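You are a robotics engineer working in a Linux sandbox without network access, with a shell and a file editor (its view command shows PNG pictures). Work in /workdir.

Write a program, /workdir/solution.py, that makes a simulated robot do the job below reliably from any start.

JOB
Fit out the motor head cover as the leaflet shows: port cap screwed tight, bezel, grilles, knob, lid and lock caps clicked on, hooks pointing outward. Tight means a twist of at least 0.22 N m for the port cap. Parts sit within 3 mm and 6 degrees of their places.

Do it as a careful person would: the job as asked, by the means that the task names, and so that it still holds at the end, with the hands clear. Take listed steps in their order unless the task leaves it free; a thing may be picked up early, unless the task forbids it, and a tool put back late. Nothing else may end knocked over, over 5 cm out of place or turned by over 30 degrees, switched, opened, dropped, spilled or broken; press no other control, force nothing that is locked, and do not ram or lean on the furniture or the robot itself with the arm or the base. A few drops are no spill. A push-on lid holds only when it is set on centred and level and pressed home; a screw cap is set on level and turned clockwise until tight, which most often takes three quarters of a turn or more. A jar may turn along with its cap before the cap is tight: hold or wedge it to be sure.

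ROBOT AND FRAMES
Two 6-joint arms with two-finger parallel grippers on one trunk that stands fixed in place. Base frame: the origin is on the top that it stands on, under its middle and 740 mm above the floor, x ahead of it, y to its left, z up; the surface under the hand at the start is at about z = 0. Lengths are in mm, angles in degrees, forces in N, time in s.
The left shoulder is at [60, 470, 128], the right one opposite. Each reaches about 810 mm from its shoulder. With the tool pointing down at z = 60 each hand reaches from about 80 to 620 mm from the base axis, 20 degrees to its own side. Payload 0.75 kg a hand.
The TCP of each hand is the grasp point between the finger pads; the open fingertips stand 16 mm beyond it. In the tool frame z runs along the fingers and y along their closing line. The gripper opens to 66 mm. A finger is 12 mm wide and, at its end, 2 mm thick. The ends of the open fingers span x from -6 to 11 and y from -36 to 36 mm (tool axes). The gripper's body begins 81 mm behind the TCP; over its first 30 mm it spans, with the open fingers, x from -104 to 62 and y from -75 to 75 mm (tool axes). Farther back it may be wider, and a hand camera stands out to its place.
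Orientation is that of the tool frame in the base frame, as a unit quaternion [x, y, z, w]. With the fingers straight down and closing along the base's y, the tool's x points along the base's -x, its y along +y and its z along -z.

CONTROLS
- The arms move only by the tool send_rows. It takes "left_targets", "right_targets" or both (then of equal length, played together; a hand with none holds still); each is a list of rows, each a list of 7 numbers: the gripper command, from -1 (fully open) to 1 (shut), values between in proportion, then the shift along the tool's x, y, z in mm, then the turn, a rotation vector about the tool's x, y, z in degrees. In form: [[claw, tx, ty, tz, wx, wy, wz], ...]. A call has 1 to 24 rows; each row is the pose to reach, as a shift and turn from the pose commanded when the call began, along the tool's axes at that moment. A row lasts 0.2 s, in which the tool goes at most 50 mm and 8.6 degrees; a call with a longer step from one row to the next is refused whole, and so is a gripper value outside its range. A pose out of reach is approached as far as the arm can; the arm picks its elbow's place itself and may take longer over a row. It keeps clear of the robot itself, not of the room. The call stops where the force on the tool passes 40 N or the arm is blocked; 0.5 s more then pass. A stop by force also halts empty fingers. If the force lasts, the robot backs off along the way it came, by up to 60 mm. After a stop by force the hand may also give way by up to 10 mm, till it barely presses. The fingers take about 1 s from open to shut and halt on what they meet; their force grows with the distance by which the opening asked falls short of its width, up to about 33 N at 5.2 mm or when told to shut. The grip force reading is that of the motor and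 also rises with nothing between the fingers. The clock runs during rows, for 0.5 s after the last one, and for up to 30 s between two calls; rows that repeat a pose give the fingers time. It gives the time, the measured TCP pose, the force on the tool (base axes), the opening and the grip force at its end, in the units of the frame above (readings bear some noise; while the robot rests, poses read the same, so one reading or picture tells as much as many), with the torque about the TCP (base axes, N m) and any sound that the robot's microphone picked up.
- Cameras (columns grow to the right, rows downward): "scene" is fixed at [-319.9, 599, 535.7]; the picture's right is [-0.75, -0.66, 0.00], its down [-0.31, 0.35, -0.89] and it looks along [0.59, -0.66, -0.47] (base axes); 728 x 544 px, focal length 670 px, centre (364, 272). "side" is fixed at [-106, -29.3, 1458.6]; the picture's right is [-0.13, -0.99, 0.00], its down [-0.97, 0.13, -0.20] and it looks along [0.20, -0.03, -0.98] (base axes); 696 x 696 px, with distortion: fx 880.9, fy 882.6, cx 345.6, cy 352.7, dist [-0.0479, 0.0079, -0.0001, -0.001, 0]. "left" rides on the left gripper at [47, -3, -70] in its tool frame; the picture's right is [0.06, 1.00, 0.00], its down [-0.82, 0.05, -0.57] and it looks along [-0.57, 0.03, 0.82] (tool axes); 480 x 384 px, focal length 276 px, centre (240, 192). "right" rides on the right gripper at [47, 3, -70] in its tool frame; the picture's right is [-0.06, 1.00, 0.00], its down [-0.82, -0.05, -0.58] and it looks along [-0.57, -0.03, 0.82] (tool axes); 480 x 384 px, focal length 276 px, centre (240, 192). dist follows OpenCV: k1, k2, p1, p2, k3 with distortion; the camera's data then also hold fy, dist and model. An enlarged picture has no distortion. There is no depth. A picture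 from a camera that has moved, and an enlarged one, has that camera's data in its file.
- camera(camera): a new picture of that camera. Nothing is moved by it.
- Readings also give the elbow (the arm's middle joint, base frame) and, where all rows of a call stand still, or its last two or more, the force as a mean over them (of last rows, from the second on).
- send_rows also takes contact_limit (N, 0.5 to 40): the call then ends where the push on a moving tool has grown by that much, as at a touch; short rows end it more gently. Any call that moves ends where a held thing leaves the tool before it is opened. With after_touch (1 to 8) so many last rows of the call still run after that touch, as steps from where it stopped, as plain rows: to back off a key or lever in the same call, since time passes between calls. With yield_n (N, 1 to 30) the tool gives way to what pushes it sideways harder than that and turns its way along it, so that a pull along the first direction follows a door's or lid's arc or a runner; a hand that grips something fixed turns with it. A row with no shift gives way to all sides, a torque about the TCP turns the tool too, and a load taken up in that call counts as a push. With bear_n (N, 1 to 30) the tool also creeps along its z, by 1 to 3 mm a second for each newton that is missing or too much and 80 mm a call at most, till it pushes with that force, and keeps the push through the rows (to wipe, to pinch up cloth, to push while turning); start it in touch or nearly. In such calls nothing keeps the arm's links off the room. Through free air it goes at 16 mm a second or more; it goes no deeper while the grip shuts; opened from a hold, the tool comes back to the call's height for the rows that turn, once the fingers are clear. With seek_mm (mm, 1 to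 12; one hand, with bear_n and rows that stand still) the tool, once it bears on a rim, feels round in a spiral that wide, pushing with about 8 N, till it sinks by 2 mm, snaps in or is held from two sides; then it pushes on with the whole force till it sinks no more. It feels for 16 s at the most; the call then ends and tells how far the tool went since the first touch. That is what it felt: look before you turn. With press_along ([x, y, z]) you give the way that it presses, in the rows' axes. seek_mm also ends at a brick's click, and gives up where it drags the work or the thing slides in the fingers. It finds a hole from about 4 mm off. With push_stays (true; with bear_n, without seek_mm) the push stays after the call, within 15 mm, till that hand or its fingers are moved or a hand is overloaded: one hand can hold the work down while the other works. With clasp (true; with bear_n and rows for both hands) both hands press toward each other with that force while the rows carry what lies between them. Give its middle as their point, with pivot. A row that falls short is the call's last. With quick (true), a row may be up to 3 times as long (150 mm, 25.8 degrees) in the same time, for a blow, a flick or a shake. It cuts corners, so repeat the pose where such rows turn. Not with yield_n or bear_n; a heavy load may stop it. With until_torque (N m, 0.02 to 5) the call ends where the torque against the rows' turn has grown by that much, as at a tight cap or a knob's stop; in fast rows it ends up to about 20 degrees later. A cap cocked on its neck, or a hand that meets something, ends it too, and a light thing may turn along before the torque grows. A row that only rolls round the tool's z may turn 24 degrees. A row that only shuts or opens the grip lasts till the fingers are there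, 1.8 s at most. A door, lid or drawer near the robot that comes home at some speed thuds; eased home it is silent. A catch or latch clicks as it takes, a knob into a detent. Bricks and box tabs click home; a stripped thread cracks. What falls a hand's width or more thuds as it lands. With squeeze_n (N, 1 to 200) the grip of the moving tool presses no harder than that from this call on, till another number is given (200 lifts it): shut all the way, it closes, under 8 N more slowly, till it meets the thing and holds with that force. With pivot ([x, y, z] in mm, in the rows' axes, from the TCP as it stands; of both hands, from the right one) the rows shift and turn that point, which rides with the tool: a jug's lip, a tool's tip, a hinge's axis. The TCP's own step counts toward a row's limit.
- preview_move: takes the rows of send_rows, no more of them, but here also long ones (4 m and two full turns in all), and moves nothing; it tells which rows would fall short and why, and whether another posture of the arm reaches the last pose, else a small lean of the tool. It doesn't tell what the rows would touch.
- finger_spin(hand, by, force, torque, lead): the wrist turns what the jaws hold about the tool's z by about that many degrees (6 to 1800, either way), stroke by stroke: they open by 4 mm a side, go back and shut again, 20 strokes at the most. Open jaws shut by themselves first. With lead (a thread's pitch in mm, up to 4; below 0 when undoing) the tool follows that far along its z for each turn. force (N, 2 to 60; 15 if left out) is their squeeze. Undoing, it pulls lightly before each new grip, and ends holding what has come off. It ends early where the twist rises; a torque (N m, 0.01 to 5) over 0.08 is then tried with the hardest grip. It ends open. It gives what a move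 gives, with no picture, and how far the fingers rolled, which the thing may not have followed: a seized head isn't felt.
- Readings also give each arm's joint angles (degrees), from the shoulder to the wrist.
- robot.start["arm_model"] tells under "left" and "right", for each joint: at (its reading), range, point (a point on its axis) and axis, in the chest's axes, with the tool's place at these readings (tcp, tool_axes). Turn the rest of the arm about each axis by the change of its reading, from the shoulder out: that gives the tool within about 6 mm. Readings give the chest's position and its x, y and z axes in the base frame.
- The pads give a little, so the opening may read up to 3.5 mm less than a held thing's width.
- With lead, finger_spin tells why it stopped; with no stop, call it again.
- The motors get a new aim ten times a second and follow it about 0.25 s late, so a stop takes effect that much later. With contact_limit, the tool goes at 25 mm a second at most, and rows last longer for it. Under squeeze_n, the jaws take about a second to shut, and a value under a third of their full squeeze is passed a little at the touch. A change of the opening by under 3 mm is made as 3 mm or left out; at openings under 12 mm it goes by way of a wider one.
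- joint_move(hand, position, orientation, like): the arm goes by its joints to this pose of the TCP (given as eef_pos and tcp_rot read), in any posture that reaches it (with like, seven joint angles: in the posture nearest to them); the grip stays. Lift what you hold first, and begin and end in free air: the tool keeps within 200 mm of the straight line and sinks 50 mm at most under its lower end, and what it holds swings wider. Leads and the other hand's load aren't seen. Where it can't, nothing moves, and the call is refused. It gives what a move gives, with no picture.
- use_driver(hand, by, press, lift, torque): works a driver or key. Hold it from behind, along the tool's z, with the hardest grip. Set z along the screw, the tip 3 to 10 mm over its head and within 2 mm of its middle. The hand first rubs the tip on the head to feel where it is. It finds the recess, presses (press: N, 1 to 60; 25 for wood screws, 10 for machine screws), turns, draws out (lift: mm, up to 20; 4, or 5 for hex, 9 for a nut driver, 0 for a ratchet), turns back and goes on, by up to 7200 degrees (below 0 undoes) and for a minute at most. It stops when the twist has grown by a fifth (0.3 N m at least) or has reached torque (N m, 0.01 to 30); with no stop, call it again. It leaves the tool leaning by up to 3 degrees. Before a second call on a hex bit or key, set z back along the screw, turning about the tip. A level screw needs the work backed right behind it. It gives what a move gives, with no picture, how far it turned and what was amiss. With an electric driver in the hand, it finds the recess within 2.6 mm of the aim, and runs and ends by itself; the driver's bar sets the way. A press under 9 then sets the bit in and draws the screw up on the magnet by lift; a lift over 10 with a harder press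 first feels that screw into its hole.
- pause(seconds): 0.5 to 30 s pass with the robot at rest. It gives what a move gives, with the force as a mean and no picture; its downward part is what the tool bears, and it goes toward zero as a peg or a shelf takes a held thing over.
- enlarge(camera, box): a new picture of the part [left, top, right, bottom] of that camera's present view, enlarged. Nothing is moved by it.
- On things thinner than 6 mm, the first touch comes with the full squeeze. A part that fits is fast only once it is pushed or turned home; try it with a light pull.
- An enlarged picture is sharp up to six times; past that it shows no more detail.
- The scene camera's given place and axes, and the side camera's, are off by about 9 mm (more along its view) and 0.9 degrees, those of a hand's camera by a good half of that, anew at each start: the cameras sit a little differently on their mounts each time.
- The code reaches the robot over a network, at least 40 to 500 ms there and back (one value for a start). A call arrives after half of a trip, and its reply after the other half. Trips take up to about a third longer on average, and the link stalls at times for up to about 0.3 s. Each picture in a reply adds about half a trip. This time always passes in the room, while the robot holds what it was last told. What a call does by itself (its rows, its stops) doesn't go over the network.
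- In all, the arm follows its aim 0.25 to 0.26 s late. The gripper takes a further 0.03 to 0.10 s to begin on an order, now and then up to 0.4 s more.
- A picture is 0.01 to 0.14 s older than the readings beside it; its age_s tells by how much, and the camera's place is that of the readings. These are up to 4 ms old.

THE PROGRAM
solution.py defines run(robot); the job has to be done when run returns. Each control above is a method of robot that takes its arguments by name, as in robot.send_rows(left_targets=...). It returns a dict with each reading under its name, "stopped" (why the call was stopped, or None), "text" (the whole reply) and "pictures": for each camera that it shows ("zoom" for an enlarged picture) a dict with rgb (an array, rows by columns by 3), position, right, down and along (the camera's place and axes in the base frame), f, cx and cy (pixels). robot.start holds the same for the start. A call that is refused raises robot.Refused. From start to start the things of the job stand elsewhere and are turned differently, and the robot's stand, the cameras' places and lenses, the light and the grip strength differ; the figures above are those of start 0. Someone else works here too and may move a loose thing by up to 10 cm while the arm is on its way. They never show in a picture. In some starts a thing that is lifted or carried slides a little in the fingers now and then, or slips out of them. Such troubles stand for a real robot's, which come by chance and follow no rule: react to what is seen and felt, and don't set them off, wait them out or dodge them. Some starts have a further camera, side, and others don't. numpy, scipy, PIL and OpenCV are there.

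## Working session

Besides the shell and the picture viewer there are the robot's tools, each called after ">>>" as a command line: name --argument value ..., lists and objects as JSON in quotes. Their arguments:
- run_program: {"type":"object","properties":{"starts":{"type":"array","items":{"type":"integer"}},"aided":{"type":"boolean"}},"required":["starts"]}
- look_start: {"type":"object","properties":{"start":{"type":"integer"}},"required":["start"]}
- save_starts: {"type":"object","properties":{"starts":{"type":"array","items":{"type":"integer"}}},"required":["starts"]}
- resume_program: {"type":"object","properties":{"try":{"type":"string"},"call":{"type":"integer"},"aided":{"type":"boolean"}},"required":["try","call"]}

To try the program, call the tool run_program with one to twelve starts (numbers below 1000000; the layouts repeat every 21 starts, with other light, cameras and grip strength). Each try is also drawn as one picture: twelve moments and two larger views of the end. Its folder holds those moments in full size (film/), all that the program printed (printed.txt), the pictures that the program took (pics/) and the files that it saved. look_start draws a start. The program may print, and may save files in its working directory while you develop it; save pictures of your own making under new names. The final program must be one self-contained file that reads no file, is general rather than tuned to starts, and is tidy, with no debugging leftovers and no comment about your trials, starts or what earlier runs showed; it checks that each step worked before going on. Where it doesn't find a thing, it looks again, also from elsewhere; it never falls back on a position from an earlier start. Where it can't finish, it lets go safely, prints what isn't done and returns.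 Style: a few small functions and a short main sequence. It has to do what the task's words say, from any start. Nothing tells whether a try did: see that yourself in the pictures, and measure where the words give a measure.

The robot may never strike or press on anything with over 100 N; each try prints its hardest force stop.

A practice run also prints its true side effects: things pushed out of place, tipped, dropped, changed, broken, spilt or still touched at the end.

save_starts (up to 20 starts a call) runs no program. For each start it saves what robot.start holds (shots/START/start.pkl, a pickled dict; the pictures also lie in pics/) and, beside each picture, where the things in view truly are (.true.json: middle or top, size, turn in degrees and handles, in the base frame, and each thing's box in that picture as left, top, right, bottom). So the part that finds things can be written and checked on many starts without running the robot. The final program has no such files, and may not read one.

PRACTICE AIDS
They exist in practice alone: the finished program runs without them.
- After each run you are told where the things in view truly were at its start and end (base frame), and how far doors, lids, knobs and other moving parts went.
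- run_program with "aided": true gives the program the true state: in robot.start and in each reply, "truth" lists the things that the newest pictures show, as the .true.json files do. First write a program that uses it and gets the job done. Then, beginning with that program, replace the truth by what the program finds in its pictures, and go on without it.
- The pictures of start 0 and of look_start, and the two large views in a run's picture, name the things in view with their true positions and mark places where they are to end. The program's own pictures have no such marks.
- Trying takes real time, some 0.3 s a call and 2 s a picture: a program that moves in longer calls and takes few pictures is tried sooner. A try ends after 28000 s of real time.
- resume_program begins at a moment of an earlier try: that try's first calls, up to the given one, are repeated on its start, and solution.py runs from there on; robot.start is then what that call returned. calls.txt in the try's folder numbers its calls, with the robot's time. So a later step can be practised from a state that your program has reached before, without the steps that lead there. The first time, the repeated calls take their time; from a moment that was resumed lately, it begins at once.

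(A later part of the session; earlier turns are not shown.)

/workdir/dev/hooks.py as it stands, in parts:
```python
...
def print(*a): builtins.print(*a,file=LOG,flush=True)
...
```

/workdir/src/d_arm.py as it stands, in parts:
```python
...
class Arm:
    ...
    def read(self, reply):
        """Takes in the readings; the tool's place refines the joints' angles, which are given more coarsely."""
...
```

```bash
cd /workdir; cat dev/sh2.py; awk '$1>395{printf "%s%s ", ($4=="send_rows"?".":$1 substr($4,1,1)), ($5?"["$5 $6 $7"]":"")}' runs/028_start65/calls.txt | sed 's/\. /./g'; echo; grep -c joint_move runs/028_start*/calls.txt | sed 's/runs.028_start//; s/.calls.txt//' | tr '\n' ' '
```

```text
import sys,glob,cv2,numpy as np
# sh2.py 024_60:from:to ...  pictures of a clean run between two call numbers
ims=[]
for a in sys.argv[1:]:
    R,*r=a.split(':'); d='/workdir/runs/'+R.replace('_','_start')
    N=[int(l.split()[0]) for l in open(d+'/calls.txt') if l.split() and l.split()[-1] in('camera','enlarge')]
    F=sorted(glob.glob(d+'/pics/*.png'),key=lambda f:int(f.split('/')[-1].split('_')[0]))[-len(N):]
    for n,f in zip(N,F):
        if int(r[0])<=n<=int(r[1]):
            im=cv2.resize(cv2.imread(f),(320,256),interpolation=cv2.INTER_AREA); cv2.putText(im,f'{R} {n}',(4,18),0,.6,(0,255,255),2); ims.append(im)
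while len(ims)%5: ims.append(0*ims[0])
cv2.imwrite('/workdir/pics/m.png',np.vstack([np.hstack(ims[i:i+5]) for i in range(0,len(ims),5)]))
.397e ..400c ..403c .405c ...409c ..412c 413c ........422c 423c ........432c 433c ........442c 443c ...........455c ........464c .466c .468c ...472c .474c 475c ........484c 485c ........494c 495c ........504c 505c ............518j .520j .522j .524j .526j .528j .530j ..533j 
65:10 67:3 68:2 69:2 70:2 71:2 72:2 73:2 74:3 75:2 77:2 79:2 
```

View /workdir/runs/028_start65/film.png

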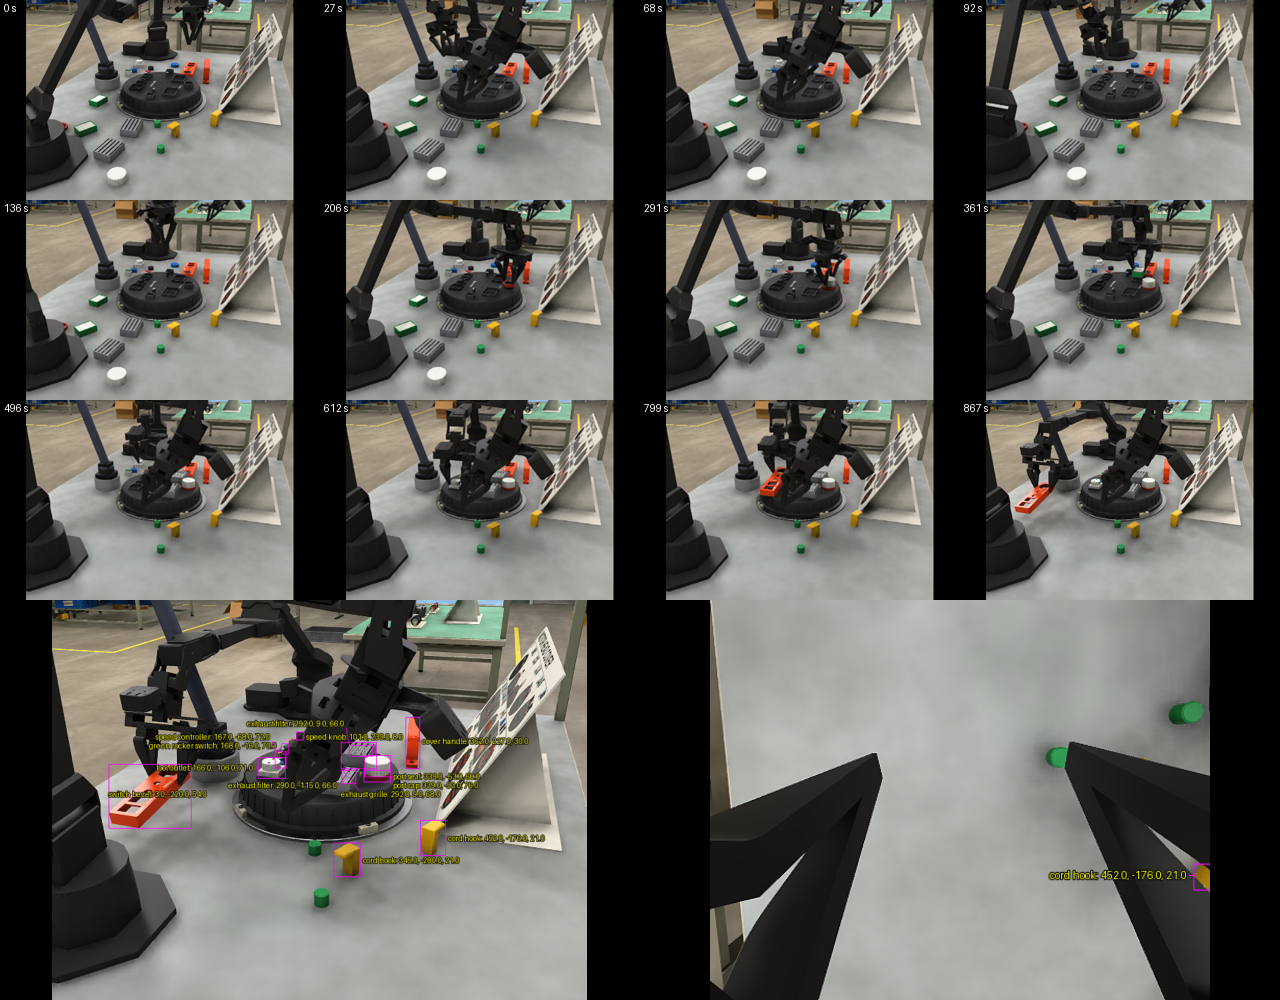

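```bash
cd /workdir && python3 dev/sh2.py 028_65:400:423 028_65:455:475
```

```text
(no output)
```

View /workdir/pics/m.png

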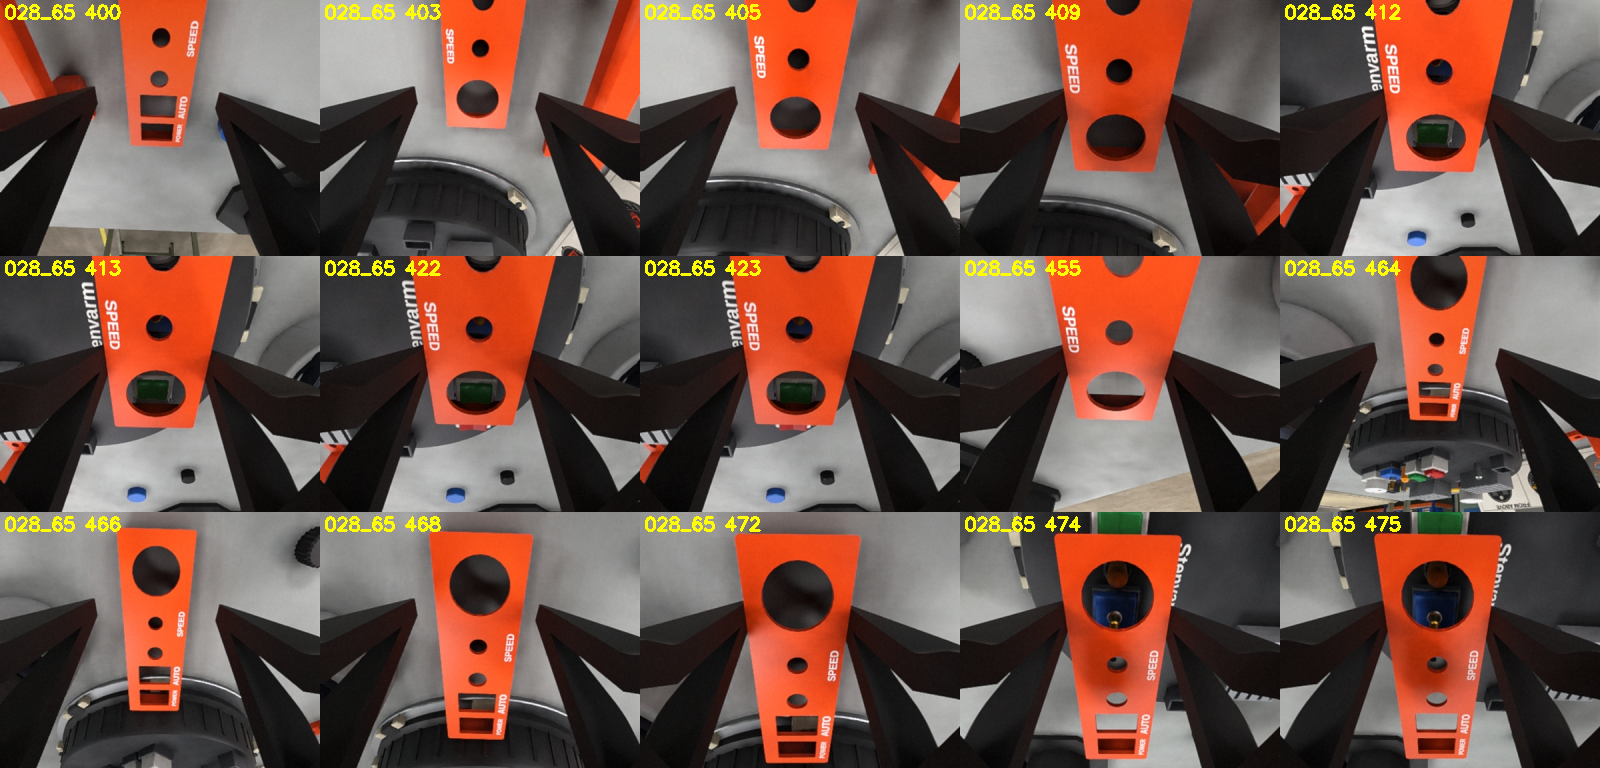

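```bash
cd /workdir/dev && export PYTHONPATH=.:$PYTHONPATH; python3 -c "
import glob;F=sorted(glob.glob('/workdir/runs/028_start65/pics/00[0-2]*'));print([f.split('/')[-1] for f in F]);print(open([f for f in F if f.endswith('json')][-1]).read()[:600].replace('\n','').replace('  ',''))"; sed -n '/^def setup/,$p' lib.py; sed -n '/^def find(/,/^def alike/p' ../src_023/g_find.py
```

```text
['000_left.json', '000_left.png', '000_right.json', '000_right.png', '000_scene.json', '000_scene.png', '000_side.json', '000_side.png']
{"position": [-402.9, 473.9, 729.8], "right": [-0.624, -0.7814, 0.0], "down": [-0.511, 0.408, -0.7566], "along": [0.5912, -0.4721, -0.6539], "f": 686.2, "cx": 345.6, "cy": 352.7, "fy": 687.5, "dist": [-0.0479, 0.0079, -0.0001, -0.001, 0], "model": "radial", "age_s": 0.035}
def setup(s,R=None):
    R=R or f'011_start{s}'; P,M,w,B=scene(R); w.fixtures['leaflet']=LEAFLET,find_leaflet([p for p in P if p.tag=='leaf'])
    w.things=[Thing(KN[n],T) for n,T in load(f'/workdir/runs/{R}/found.pkl')]; arms=[Arm(Fake(s),h) for h in('left','right')]
    for a in arms: a.model.__dict__.update(M[a.hand])
    return arms,w
def find(world, kind, pictures):
    """The likeliest part of a kind, besides those known, that the pictures show."""
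    guesses, best = [], Thing(kind, np.eye(4))
    for picture in pictures:
        for pixels in patches(picture, kind.paint, blockers_in(picture, world)):
            for score, pose in sorted(slide(picture, kind, pixels), key=lambda guess: -guess[0])[:3]:
                guesses.append((score * likeness(picture, kind, inv(picture.pose) @ pose), pose, picture))
    tried = []
    for _, pose, picture in sorted(guesses, key=lambda guess: -guess[0]):
        if len(tried) == 6:
            break
        if any(alike(kind, pose, other, 12, 20) for other in tried) or world.clearance(apply(pose, [[0, 0, 8]])) < .3 * kind.width:
            continue
        tried.append(pose)
        thing = Thing(kind, measure(picture, world, Thing(kind, pose), lying(2, 6)).pose)
        views = np.array([view_of(other, world, thing) for other in pictures])
        chosen = [k for k in np.argsort(-views)[:3] if views[k] > .6]
        thing.score = sum(views[k] * measure(pictures[k], world, thing, lying(4, 3)).score for k in chosen) / (views[chosen].sum() + .1)
        best = max(best, thing, key=lambda thing: thing.score)
    return best


def alike(kind, pose, other, distance, angle):
```

```bash
cd /workdir && wc -l src/*.py && cat src/g_find.py && diff -rq src src_028
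```

```text
  196 src/a_geometry.py
  147 src/b_models.py
  155 src/c_vision.py
  238 src/d_arm.py
  106 src/e_world.py
  121 src/f_calibrate.py
  264 src/g_find.py
  148 src/h_plan.py
  246 src/i_hold.py
  142 src/j_job.py
 1763 total


# ---------------------------------------------------------------- finding the things

def find_leaflet(pictures):
    """The pose of the leaflet's stand, from the dark drawings of the cover on it."""
    drawings = [(163, 42), (82, 42), (-19, 52), (-142, 47), (163, 219), (-79, 219), (-160, 219)]
    drawings += [(u, 131) for u in (163, 82, 0, -81, -161)]
    dark = [(u + du, v + dv) for u, v in drawings for du, dv in ((-26, 0), (26, 0), (0, -22), (0, 22))]
    light = [(u + du, v - 30) for u, v in drawings for du in (-33, 33)]
    light += [(u, v) for u in (-208, 208) for v in (42, 131)]
    marks = apply(turn('y', 28), [(0, u, v) for u, v in dark + light])
    signs = np.r_[-np.ones(len(dark)), np.ones(len(light))]
    best, steps = np.array([250., 0., 0.]), np.array([10., 10., 3.])
    for counts in (10, 22, 10), (3, 3, 3):
        guesses = best + steps * (np.indices(2 * np.array(counts) + 1).reshape(3, -1).T - counts)
        points = np.array([apply(shift(x, y) @ turn('z', yaw), marks) for x, y, yaw in guesses])
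        votes = 0
        for picture in pictures:
            shade = np.tanh(((picture.rgb / picture.white).min(2) - .65) / .1)
            shade[picture.silhouette([picture.fingers], 2)] = 0
            shade = np.pad(cv2.GaussianBlur(shade, (0, 0), 2)[1:-1, 1:-1], 1).astype('f4')
            votes = votes + sample(shade, picture.project(apply(inv(picture.pose), points))) @ signs
        best, steps = guesses[np.argmax(votes)], steps / 3
    return shift(*best[:2]) @ turn('z', best[2])


def blockers_in(picture, world, but=None):
    back = inv(picture.pose)
    return [picture.fingers] + [(shape, back @ pose, 0.) for shape, pose in world.bodies(but)]


def on_level(picture, pixels, height):
    """Where the rays through pixels meet a level plane."""
    rays = np.c_[(pixels - picture.centre) / picture.f, np.ones(len(pixels))] @ picture.pose[:3, :3].T
    return picture.pose[:3, 3] + rays * ((height - picture.pose[2, 3]) / np.minimum(rays[:, 2:], -1e-3))


def patches(picture, paint, blockers):
    """The pixels of each patch of this colour, or of edges for PLAIN, that belongs to nothing known."""
    free = ~picture.silhouette(blockers, 3)
    busy = free & (picture.paint == paint) & ((paint != PLAIN) | (norm(picture.grain, axis=2) > .45))
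    busy = cv2.morphologyEx(busy.astype('u1'), cv2.MORPH_CLOSE, np.ones((5, 5)))
    for contour in cv2.findContours(busy, cv2.RETR_EXTERNAL, cv2.CHAIN_APPROX_SIMPLE)[0]:
        hull = cv2.convexHull(contour)
        if cv2.contourArea(hull) > 40:
            pixels = np.argwhere(free & cv2.dilate(cv2.fillConvexPoly(0 * busy, hull, 1), np.ones((11, 11))))[:, ::-1]
            tiles = (pixels // 120) @ [1, 9] * (len(pixels) > 12000 and paint in (PLAIN, DARK))
            yield from (pixels[tiles == tile] for tile in np.unique(tiles))


def likeness(picture, kind, pose):
    """How well the colours agree with a part at this pose, from 0 to 1; a tipped part may hide a small mark."""
    mask = picture.silhouette([(kind.shape, inv(picture.pose) @ pose)]) & ~picture.silhouette([picture.fingers])
    share = (picture.paint[mask] == kind.paint).sum() / (kind.share * mask.sum() + 1)
    return np.clip(share, .75 * (kind.share < .25 and tilt_of(pose) > 45), 1.)


def slide(picture, kind, pixels, rest):
    """For each turn of a part that rests in some way, the score and pose with its middle at the best of the pixels."""
    middle = [0, 0, kind.height / 2]
    spot = on_level(picture, pixels.mean(0)[None], apply(rest, middle)[2])[0]
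    scale = picture.f / apply(inv(picture.pose), spot)[2]
    painted = (picture.paint[pixels[:, 1], pixels[:, 0]] == kind.paint).sum() / scale ** 2
    expected = (.7 if tilt_of(rest) < 45 else .15) * kind.share * kind.width * kind.radius
    near = kind.radius + 30 < picture.f / scale and norm(spot - picture.pose[:3, 3]) < 460
    if not near or painted < expected or (norm(spot[:2]) < 150) != (spot[2] > DECK):
        return
    blur = max(1., kind.radius * scale / 14)
    grain = cv2.GaussianBlur(picture.grain, (0, 0), blur) * max(1, blur / 1.5)
    pixels = pixels[((pixels - pixels[0]) % round(1.4 * blur) == 0).all(1)]
    period = 360 if abs(rest[2, 2]) < .5 else kind.period or 1
    for yaw in wrap(np.arange(0, period, 15 if kind.radius < 50 else 10), period):
        pose = inv(picture.pose) @ shift(*spot[:2]) @ turn('z', yaw) @ rest
        points, along, _ = kind.shape.outline(inv(pose)[:3, 3], kind.radius * scale / 6 / picture.f)
        across = np.cross(apply(pose, points), along @ pose[:3, :3].T)
        angles = 2 * np.arctan2(across[:, 1], across[:, 0])
        template = picture.project(apply(pose, points)) - picture.project(apply(pose, middle))
        scores = np.tensordot(sample(grain, pixels[:, None] + template), np.c_[np.cos(angles), np.sin(angles)])
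        place = on_level(picture, pixels[[scores.argmax()]], spot[2])[0]
        yield scores.max() / len(angles), shift(*place[:2]) @ turn('z', yaw) @ rest


def candidates(world, kind, pictures, level, side):
    """The likeliest few parts of a kind that rest at some level on some side, each fitted to one picture."""
    rest, guesses, tried = shift(z=level) @ kind.resting(turn(*side)), [], []
    count = 4 if level or side[1] else 6
    beneath = [COVER, COVER_BODY, *(other.shape for other in PARTS if other.paint != kind.paint)] * (level > 0)
    for picture in pictures:
        known = [body for body in blockers_in(picture, world) if body[0] not in beneath]
        for pixels in patches(picture, kind.paint, known):
            best = sorted(slide(picture, kind, pixels, rest), key=lambda guess: -guess[0])[:3]
            guesses += [(score * likeness(picture, kind, pose), pose, picture) for score, pose in best]
    for _, pose, picture in sorted(guesses, key=lambda guess: -guess[0]):
        thing = Thing(kind, pose)
        taken = not beneath and world.clearance(np.array([[*thing.middle[:2], 8]])) < .3 * kind.width
        if not taken and len(tried) < count and not any(alike(kind, pose, other, 12, 20) for other in tried):
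            tried.append(pose)
            yield Thing(kind, measure([picture], world, thing, lying(2, 6)).pose)


def measure(pictures, world, thing, slack, frame=None, guess=None):
    """Fits a thing with a slack about a frame of its own, or else a level one; the score includes the colours."""
    kind, pose = thing.kind, thing.pose if guess is None else guess
    if frame is None:
        frame = inv(pose) @ shift(*apply(pose, [0, 0, kind.height / 2]))
    nearer = (apply(inv(pose), pictures[0].pose[:3, 3]) - [0, 0, kind.height * .7]) * .15 / kind.radius
    views = [(picture, blockers_in(picture, world, thing)) for picture in pictures]
    found = fit(views, kind.shape, pose, doubt(slack, frame), 60, nearer * (len(pictures) == 1))
    found.score *= max(likeness(picture, kind, found.pose) for picture in pictures)
    return found


def settle(pictures, world, thing):
    """The best fit of a thing near its pose, sought from several places since rows of slats or ribs mislead."""
    found = Fit(thing.pose)
    steps = apply(turn('z', yaw_of(thing.pose)), [(x, y, 0) for x in (0, -11, 11) for y in (0, -11, 11)])
    for _ in range(3):
        start = found.pose
        found = max((measure(pictures, world, thing, lying(3, 6), guess=shift(*step) @ start) for step in steps),
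                    key=lambda fit: fit.score)
        if norm((found.pose - start)[:3, 3]) < 5:
            break
    return found


def lying(distance, angle):
    """The slack of a thing that stays on what it stands on."""
    return [distance, distance, .7, .2, .2, angle]


def view_of(picture, world, thing):
    """How good a picture's view of a thing is: the share of it that shows, less for a far one."""
    pose = inv(picture.pose) @ thing.pose
    shown = in_view(picture, apply(pose, thing.kind.shape.corners), blockers_in(picture, world, thing)).mean()
    return shown * min(1., 330 / norm(pose[:3, 3]))


def judge(pictures, world, thing, fallen):
    """Scores a supposed thing by the best views of it; gives the weight of the evidence and these views."""
    views = sorted(((view_of(picture, world, thing), picture) for picture in pictures), key=lambda view: -view[0])
    weights = {picture: view for view, picture in views[:4 if fallen else 3] if view > (.4 if fallen else .6)}
    slacks = [lying(thing.kind.radius / 8, 6)] * round(thing.kind.radius / 45)
    slacks += [[distance] * 3 + [angle] * 3 for distance, angle in ((6, 15), (3, 10), (1, 4)) if fallen]
    for slack in slacks if weights else ():
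        thing.pose = measure(list(weights), world, thing, slack).pose
    fits = [measure([picture], world, thing, lying(1 if fallen else 4, 3)) for picture in weights]
    shares = np.array([*weights.values()]) / (sum(weights.values()) + (.4 if fallen else .1))
    thing.score = shares @ [found.score for found in fits]
    corners = apply(thing.pose, thing.kind.shape.corners)
    sunk = -min(corners[:, 2].min(), COVER_BODY.distance(corners).min())
    belief = (shares @ [found.count for found in fits]) ** .3 * np.clip(1.4 - sunk / 8, 0, 1)
    return thing.score * (belief if fallen else 1), list(weights)


def find(world, kind, pictures, fallen=False):
    """The likeliest part of a kind, besides those known: standing on the bench or, if fallen, anyhow and anywhere."""
    sides = [('x', 0), ('x', 180), ('x', 90), ('y', 90), ('x', -90), ('y', -90)]
    rests = list(itertools.product((0, 22, DECK + 3, DECK + 22), sides[:1 if kind.wall else 3 + kind.period // 120]))
    twins = [other.middle for other in world.things if other.kind is kind]
    best, most, views = Thing(kind, np.eye(4)), 0., []
    for rest in rests if fallen else rests[:1]:
        for thing in candidates(world, kind, pictures, *rest):
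            weight, seen = judge(pictures, world, thing, fallen)
            if weight > most and all(norm(twin - thing.middle) > 12 for twin in twins):
                best, most, views = thing, weight, seen
    if views:
        best.pose = settle(views, world, best).pose
    return best


def alike(kind, pose, other, distance, angle):
    """Whether two poses of a part are the same within these bounds."""
    gap = inv(pose) @ other
    return norm(gap[:3, 3]) < distance and max(tilt_of(gap), abs(wrap(yaw_of(gap), kind.period or 1e-3))) < angle


def park(arms, world, but=None):
    for arm in arms:
        rest = polar(arm, 5, 270, 200, -25)
        if arm is not but and norm((arm.tool - rest)[:3, 3]) > 40:
            arm.follow(route(arm, world, rest, 66, margin=25))


def look_round(arm, world, aside=0):
    """Pictures of all of the bench on the arm's side; the last one is toward the leaflet."""
    views = [polar(arm, bearing - aside, radius + 3 * aside, 220, -15) for bearing, radius in
             ((68, 350), (92, 310), (100, 170), (60, 170), (20, 170), (-15, 180), (-3, 370), (22, 380), (45, 380))]
    arm.set_opening(66)
    arm.follow(route(arm, world, views[0], 66, margin=25))
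    pictures = [arm.look()]
    for view in *views[1:], pointing([40, 130 * arm.side, 230], -35 * arm.side, 5):
        arm.follow(arm.swing(arm.tool, view))
        pictures.append(arm.look())
    return pictures


def look_at(arms, world, spot):
    """Close pictures of a spot from several sides, taken by the nearer arm."""
    arm, pictures = min(arms, key=lambda arm: norm(spot[:2] - arm.model.base[:2, 3])), []
    park(arms, world, but=arm)
    arm.set_opening(66)
    for heading in (-120, -40, 40, 120):
        views = (arm.sighting(spot, distance, heading * share, lean)
                 for share in (1, .7) for distance in (185, 235) for lean in (10, 0, -15, -30))
        views = (view for view in views if awkwardness(arm, view) < 30 and world.hand_clearance(view, 66) > 25)
        for view in itertools.islice(views, 1):
            with contextlib.suppress(Trouble):
                arm.follow(route(arm, world, view, 66, margin=25))
            pictures.append(arm.look())
    return pictures


def take_stock(world, pictures):
    """Adds the missing parts that the pictures show standing on the bench."""
    for kind in PARTS:
        if world.missing(kind):
            thing = find(world, kind, pictures)
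            note(f'   found {kind.name} {thing.score:.2f}', thing.pose[:3, 3]) if thing.score < .35 or len(pictures) < 19 else 0
            world.things += [thing] * int(thing.score > .24)


def find_fallen(arms, world, kind, spot):
    """Adds a fallen part if close pictures show it near a spot."""
    for _ in range(3):
        thing = find(world, kind, look_at(arms, world, spot), True)
        note(f'   [{arms[0].robot.n}] fallen {kind.name} {thing.score:.2f}', thing.middle, thing.pose[2, :3])
        if thing.score < .15 or norm(thing.middle - spot) < 35:
            break
        spot = thing.middle
    world.things += [thing] * int(thing.score > .27)


def search(arms, world, kind):
    """The loose parts of a kind; where one is missing, the arms look for it: where it fell, then all round."""
    spot = world.falls.pop(kind, None)
    if spot is not None:
        find_fallen(arms, world, kind, spot)
    for aside in (0, 8):
        pictures = []
        for arm in sorted(arms, key=lambda arm: norm(arm.tool[:2, 3])):
            if world.missing(kind):
                park(arms, world, but=arm)
                pictures += look_round(arm, world, aside)
                if spot is None or aside:
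                    take_stock(world, pictures)
        if world.missing(kind):
            guess = find(world, kind, pictures, True)
            if guess.score > .15:
                find_fallen(arms, world, kind, guess.middle)
    return world.loose(kind)


def survey(arms, world):
    pictures = []
    for arm in arms:
        arm.reset(arm.joints(shift(z=20) @ arm.tool))
        calibrate_mount(arm)
    for arm in arms:
        calibrate(arm, world)
        pictures += look_round(arm, world)
        park([arm], world)
    world.fixtures['leaflet'] = LEAFLET, find_leaflet(pictures[9::10])
    take_stock(world, pictures)
```

```bash
cd /workdir && cat src/h_plan.py
```

```text
# ---------------------------------------------------------------- choosing grasps

@dataclass(eq=False)
class Seat:
    kind: Kind
    pose: np.ndarray
    rim: float          # how far above its seat the part stands on the rim of its guide
    inside: float       # how far above its seat it is surely in that guide
    snaps: bool = False


def on_deck(x, y, z=0., yaw=0.):
    return shift(x, y, DECK + z) @ turn('z', yaw)


SEATS = [Seat(SEAL, on_deck(100, 0), 20, 18.2), Seat(CAP, on_deck(100, 0, 9), 11, 9.6),
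         *(Seat(FILTER, on_deck(52, y), 10, 5) for y in (62, -62)),
         *(Seat(GRILLE, on_deck(52, y), 10, 6, True) for y in (62, -62)),
         *(Seat(kind, on_deck(ROW, y), 9, 4.5) for kind, y in
           ((RED_SWITCH, 63), (GREEN_SWITCH, 35), (LENS, 11), (CONTROLLER, -17), (OUTLET, -55))),
         Seat(BEZEL, on_deck(ROW, 0), 11, 5, True),
         Seat(KNOB, on_deck(ROW, -17, 22), 10, 6, True), Seat(LID, on_deck(ROW, -55, 21), 9, 5.5, True),
         Seat(HANDLE, on_deck(0, 0), 18.7, 8),
         *(Seat(LOCK, on_deck(0, y, 8), 10.7, 6.5, True) for y in (80, -80)),
         Seat(HOOK, on_deck(0, 117, yaw=180), 16, 7), Seat(HOOK, on_deck(0, -117), 16, 7)]
UPRIGHT = [turn('z', yaw) for yaw in range(0, 360, 45)]
LEANS = np.array([0, 5, 10, -10, 15, 20, -20, 25, 30, 35, 40])


@dataclass(eq=False)
class Plan:
    cost: float = np.inf
    arm: Arm = None
    thing: Thing = None
    grasp: np.ndarray = None    # the tool's pose in the part's frame
    span: float = 0.            # the part's size between the fingers
    opening: float = 66.
    goal: np.ndarray = None


def awkwardness(arm, tool):
    """What speaks against working at a pose: infinite where it, or the way up from it, is out of reach."""
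    if not (arm.reaches(tool) and arm.reaches(shift(z=35) @ tool)):
        return np.inf
    q, balls = arm.joints(tool), hand_balls(66)[:12]
    from_shoulder = (norm(apply(inv(arm.model.base) @ tool, balls[:, :3])[:, :2], axis=1) - balls[:, 3]).min()
    return (abs(q[3]) / 10 + abs(q[5]) / 15 + max(0., 65 - q[2]) ** 2 / 60 + max(0., 30 - q[4]) / 2
            + max(0., 130 - from_shoulder) + sum(20 * max(0., 1 - norm(q - other) / 25) for other in arm.mishaps))


def holds(arm, world, thing, pose, lean, spares, limit):
    """The cost, heading and opening of each way to hold a part at a pose with the tool leaning so much against it."""
    kind, found, best = thing.kind, [], []
    sways = (-35, 0, 35) if kind in (SEAL, CAP) and pose[2, 3] > DECK + 5 else (0,)
    for yaw in kind.spans:
        tool, lengthwise = pose @ kind.grasp(yaw, lean), yaw % 180 == 0 and not kind.round
        cost = (180 - tilt_of(tool)) ** 2 / 80 + 10 * lengthwise
        if cost < limit and tilt_of(tool) > 125 and not (kind.stem and lengthwise and not 45 < abs(lean) < 115):
            cost += max(awkwardness(arm, pose @ kind.grasp(yaw + sway, lean)) for sway in sways)
            found.append((cost, yaw, tool))
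    for cost, yaw, tool in sorted(found, key=lambda way: way[0]):
        if cost >= (min(best)[0] if best and kind.round else limit):
            break
        shut = apply(shift(z=-4) @ tool, hand_balls(0)[:, :3])
        between = world.clearance(shut[shut[:, 2] > Thing(kind, pose).top + 10], 0, thing)
        for spare in spares:
            opening = min(66, kind.spans[yaw] + spare)
            room = min(between, *(world.hand_clearance(shift(z=z) @ tool, opening, thing) for z in (0, 25)))
            if room > 0:
                best.append((cost + max(0., 6 - room) ** 2 + (spares[0] - spare) / 2, yaw, opening))
            if room > 6:
                break
    return sorted(best)


def plan(arms, world, thing, start, goal, limit=np.inf, leans=LEANS):
    """The best way to take a part from one pose to another with one grasp, if there is one under a limit of cost."""
    kind, best = thing.kind, Plan(limit)
    for lean, arm in itertools.product(leans, arms):
        ends = holds(arm, world, thing, goal, lean, [8], best.cost)
        starts = holds(arm, world, thing, start, lean, [22, 15, 9], best.cost - ends[0][0]) if ends else []
        for (first, yaw, opening), (last, end, _) in itertools.product(starts, ends):
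            if first + last < best.cost and (kind.round or end == yaw):
                best = Plan(first + last, arm, thing, kind.grasp(yaw, lean), kind.spans[yaw], opening,
                            goal @ turn('z', end - yaw))
    return best


def free_spots(world, thing, key, rests):
    """Poses with room for a part on the bench or the deck; key ranks a place, rests gives its attitudes."""
    kind, taken = thing.kind, []
    low, high = kind.shape.corners.min(0), kind.shape.corners.max(0)
    block = np.mgrid[low[0]:high[0]:4j, low[1]:high[1]:11j, low[2]:high[2]:3j].reshape(3, -1).T
    places = [np.array([x, y, DECK * (np.hypot(x, y) < 155)])
              for x in range(-300, 200, 15) for y in range(-420, 421, 15) if abs(np.hypot(x, y) - 155) > 25 + kind.radius]
    for place in sorted(places, key=key):
        if all(norm(place - other) > 35 for other in taken):
            margin = 7 if place[2] else 12
            poses = [shift(*place) @ rest for rest in rests(place)
                     if world.clearance(apply(rest, block) * [1, 1, 0] + place + [0, 0, 8], margin, thing) > 0]
            taken += [place] * bool(poses)
            yield from poses


def relay(arms, world, thing, goal, limit):
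    """The first half of the best way to a goal by a place where the part is set down and taken anew."""
    def farness(place):
        return max(norm(place[:2] - arm.model.base[:2, 3]) for arm in arms) - place[2]

    best, upright = Plan(limit), UPRIGHT[:1] if thing.kind.round else UPRIGHT
    for spot in itertools.islice(free_spots(world, thing, farness, lambda place: upright), 8 * len(upright)):
        second = plan(arms, world, thing, spot, goal, best.cost)
        first = plan(arms, world, thing, thing.pose, spot, 2 * (best.cost - second.cost))
        if first.arm:
            best, first.cost = first, first.cost / 2 + second.cost
    return best


def turning_spots(arm, world, thing, heading, quarters, lean):
    """Poses of a part, tipped toward a heading by quarter turns, at which an arm can well hold it with this lean."""
    def rests(place):
        tipped = thing.kind.resting(turn('y', 90 * quarters) @ turn('z', -heading))
        return [turn('z', arm.bearing(place) + swing) @ tipped for swing in (0, 80, -80, 125, -125)]

    def farness(place):
        return abs(norm(place[:2] - arm.model.base[:2, 3]) - 380) + norm(place - thing.middle) / 10

    for spot in itertools.islice(free_spots(world, thing, farness, rests), 400):
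        tool = spot @ thing.kind.grasp(heading, lean)
        if awkwardness(arm, tool) < 20 and world.hand_clearance(shift(z=3) @ tool, 66, thing) > 6:
            yield spot


def righting(arms, world, thing):
    """The next move to stand a fallen part up: a quarter turn of the wrist, or else to a place with room for that."""
    kind, quarters, ways = thing.kind, round(tilt_of(thing.pose) / 90), [Plan()]
    lean = 90 * quarters - 38
    for arm in arms:
        for cost, heading, opening in holds(arm, world, thing, thing.pose, lean, [15, 9], 50)[:1]:
            for spot in itertools.islice(turning_spots(arm, world, thing, heading, quarters - 1, lean), 1):
                ways.append(Plan(cost, arm, thing, kind.grasp(heading, lean), kind.spans[heading], opening, spot))
    for arm in arms * (len(ways) == 1):
        heading = min(kind.spans, key=lambda yaw: (thing.pose @ turn('z', yaw))[2, 0] + .2 * (yaw % 180 == 0))
        spots = itertools.islice(turning_spots(arm, world, thing, heading, quarters, lean), 3)
        ways += [plan(arms, world, thing, thing.pose, spot, leans=90 * quarters + LEANS) for spot in spots]
    return min(ways, key=lambda way: way.cost)
```

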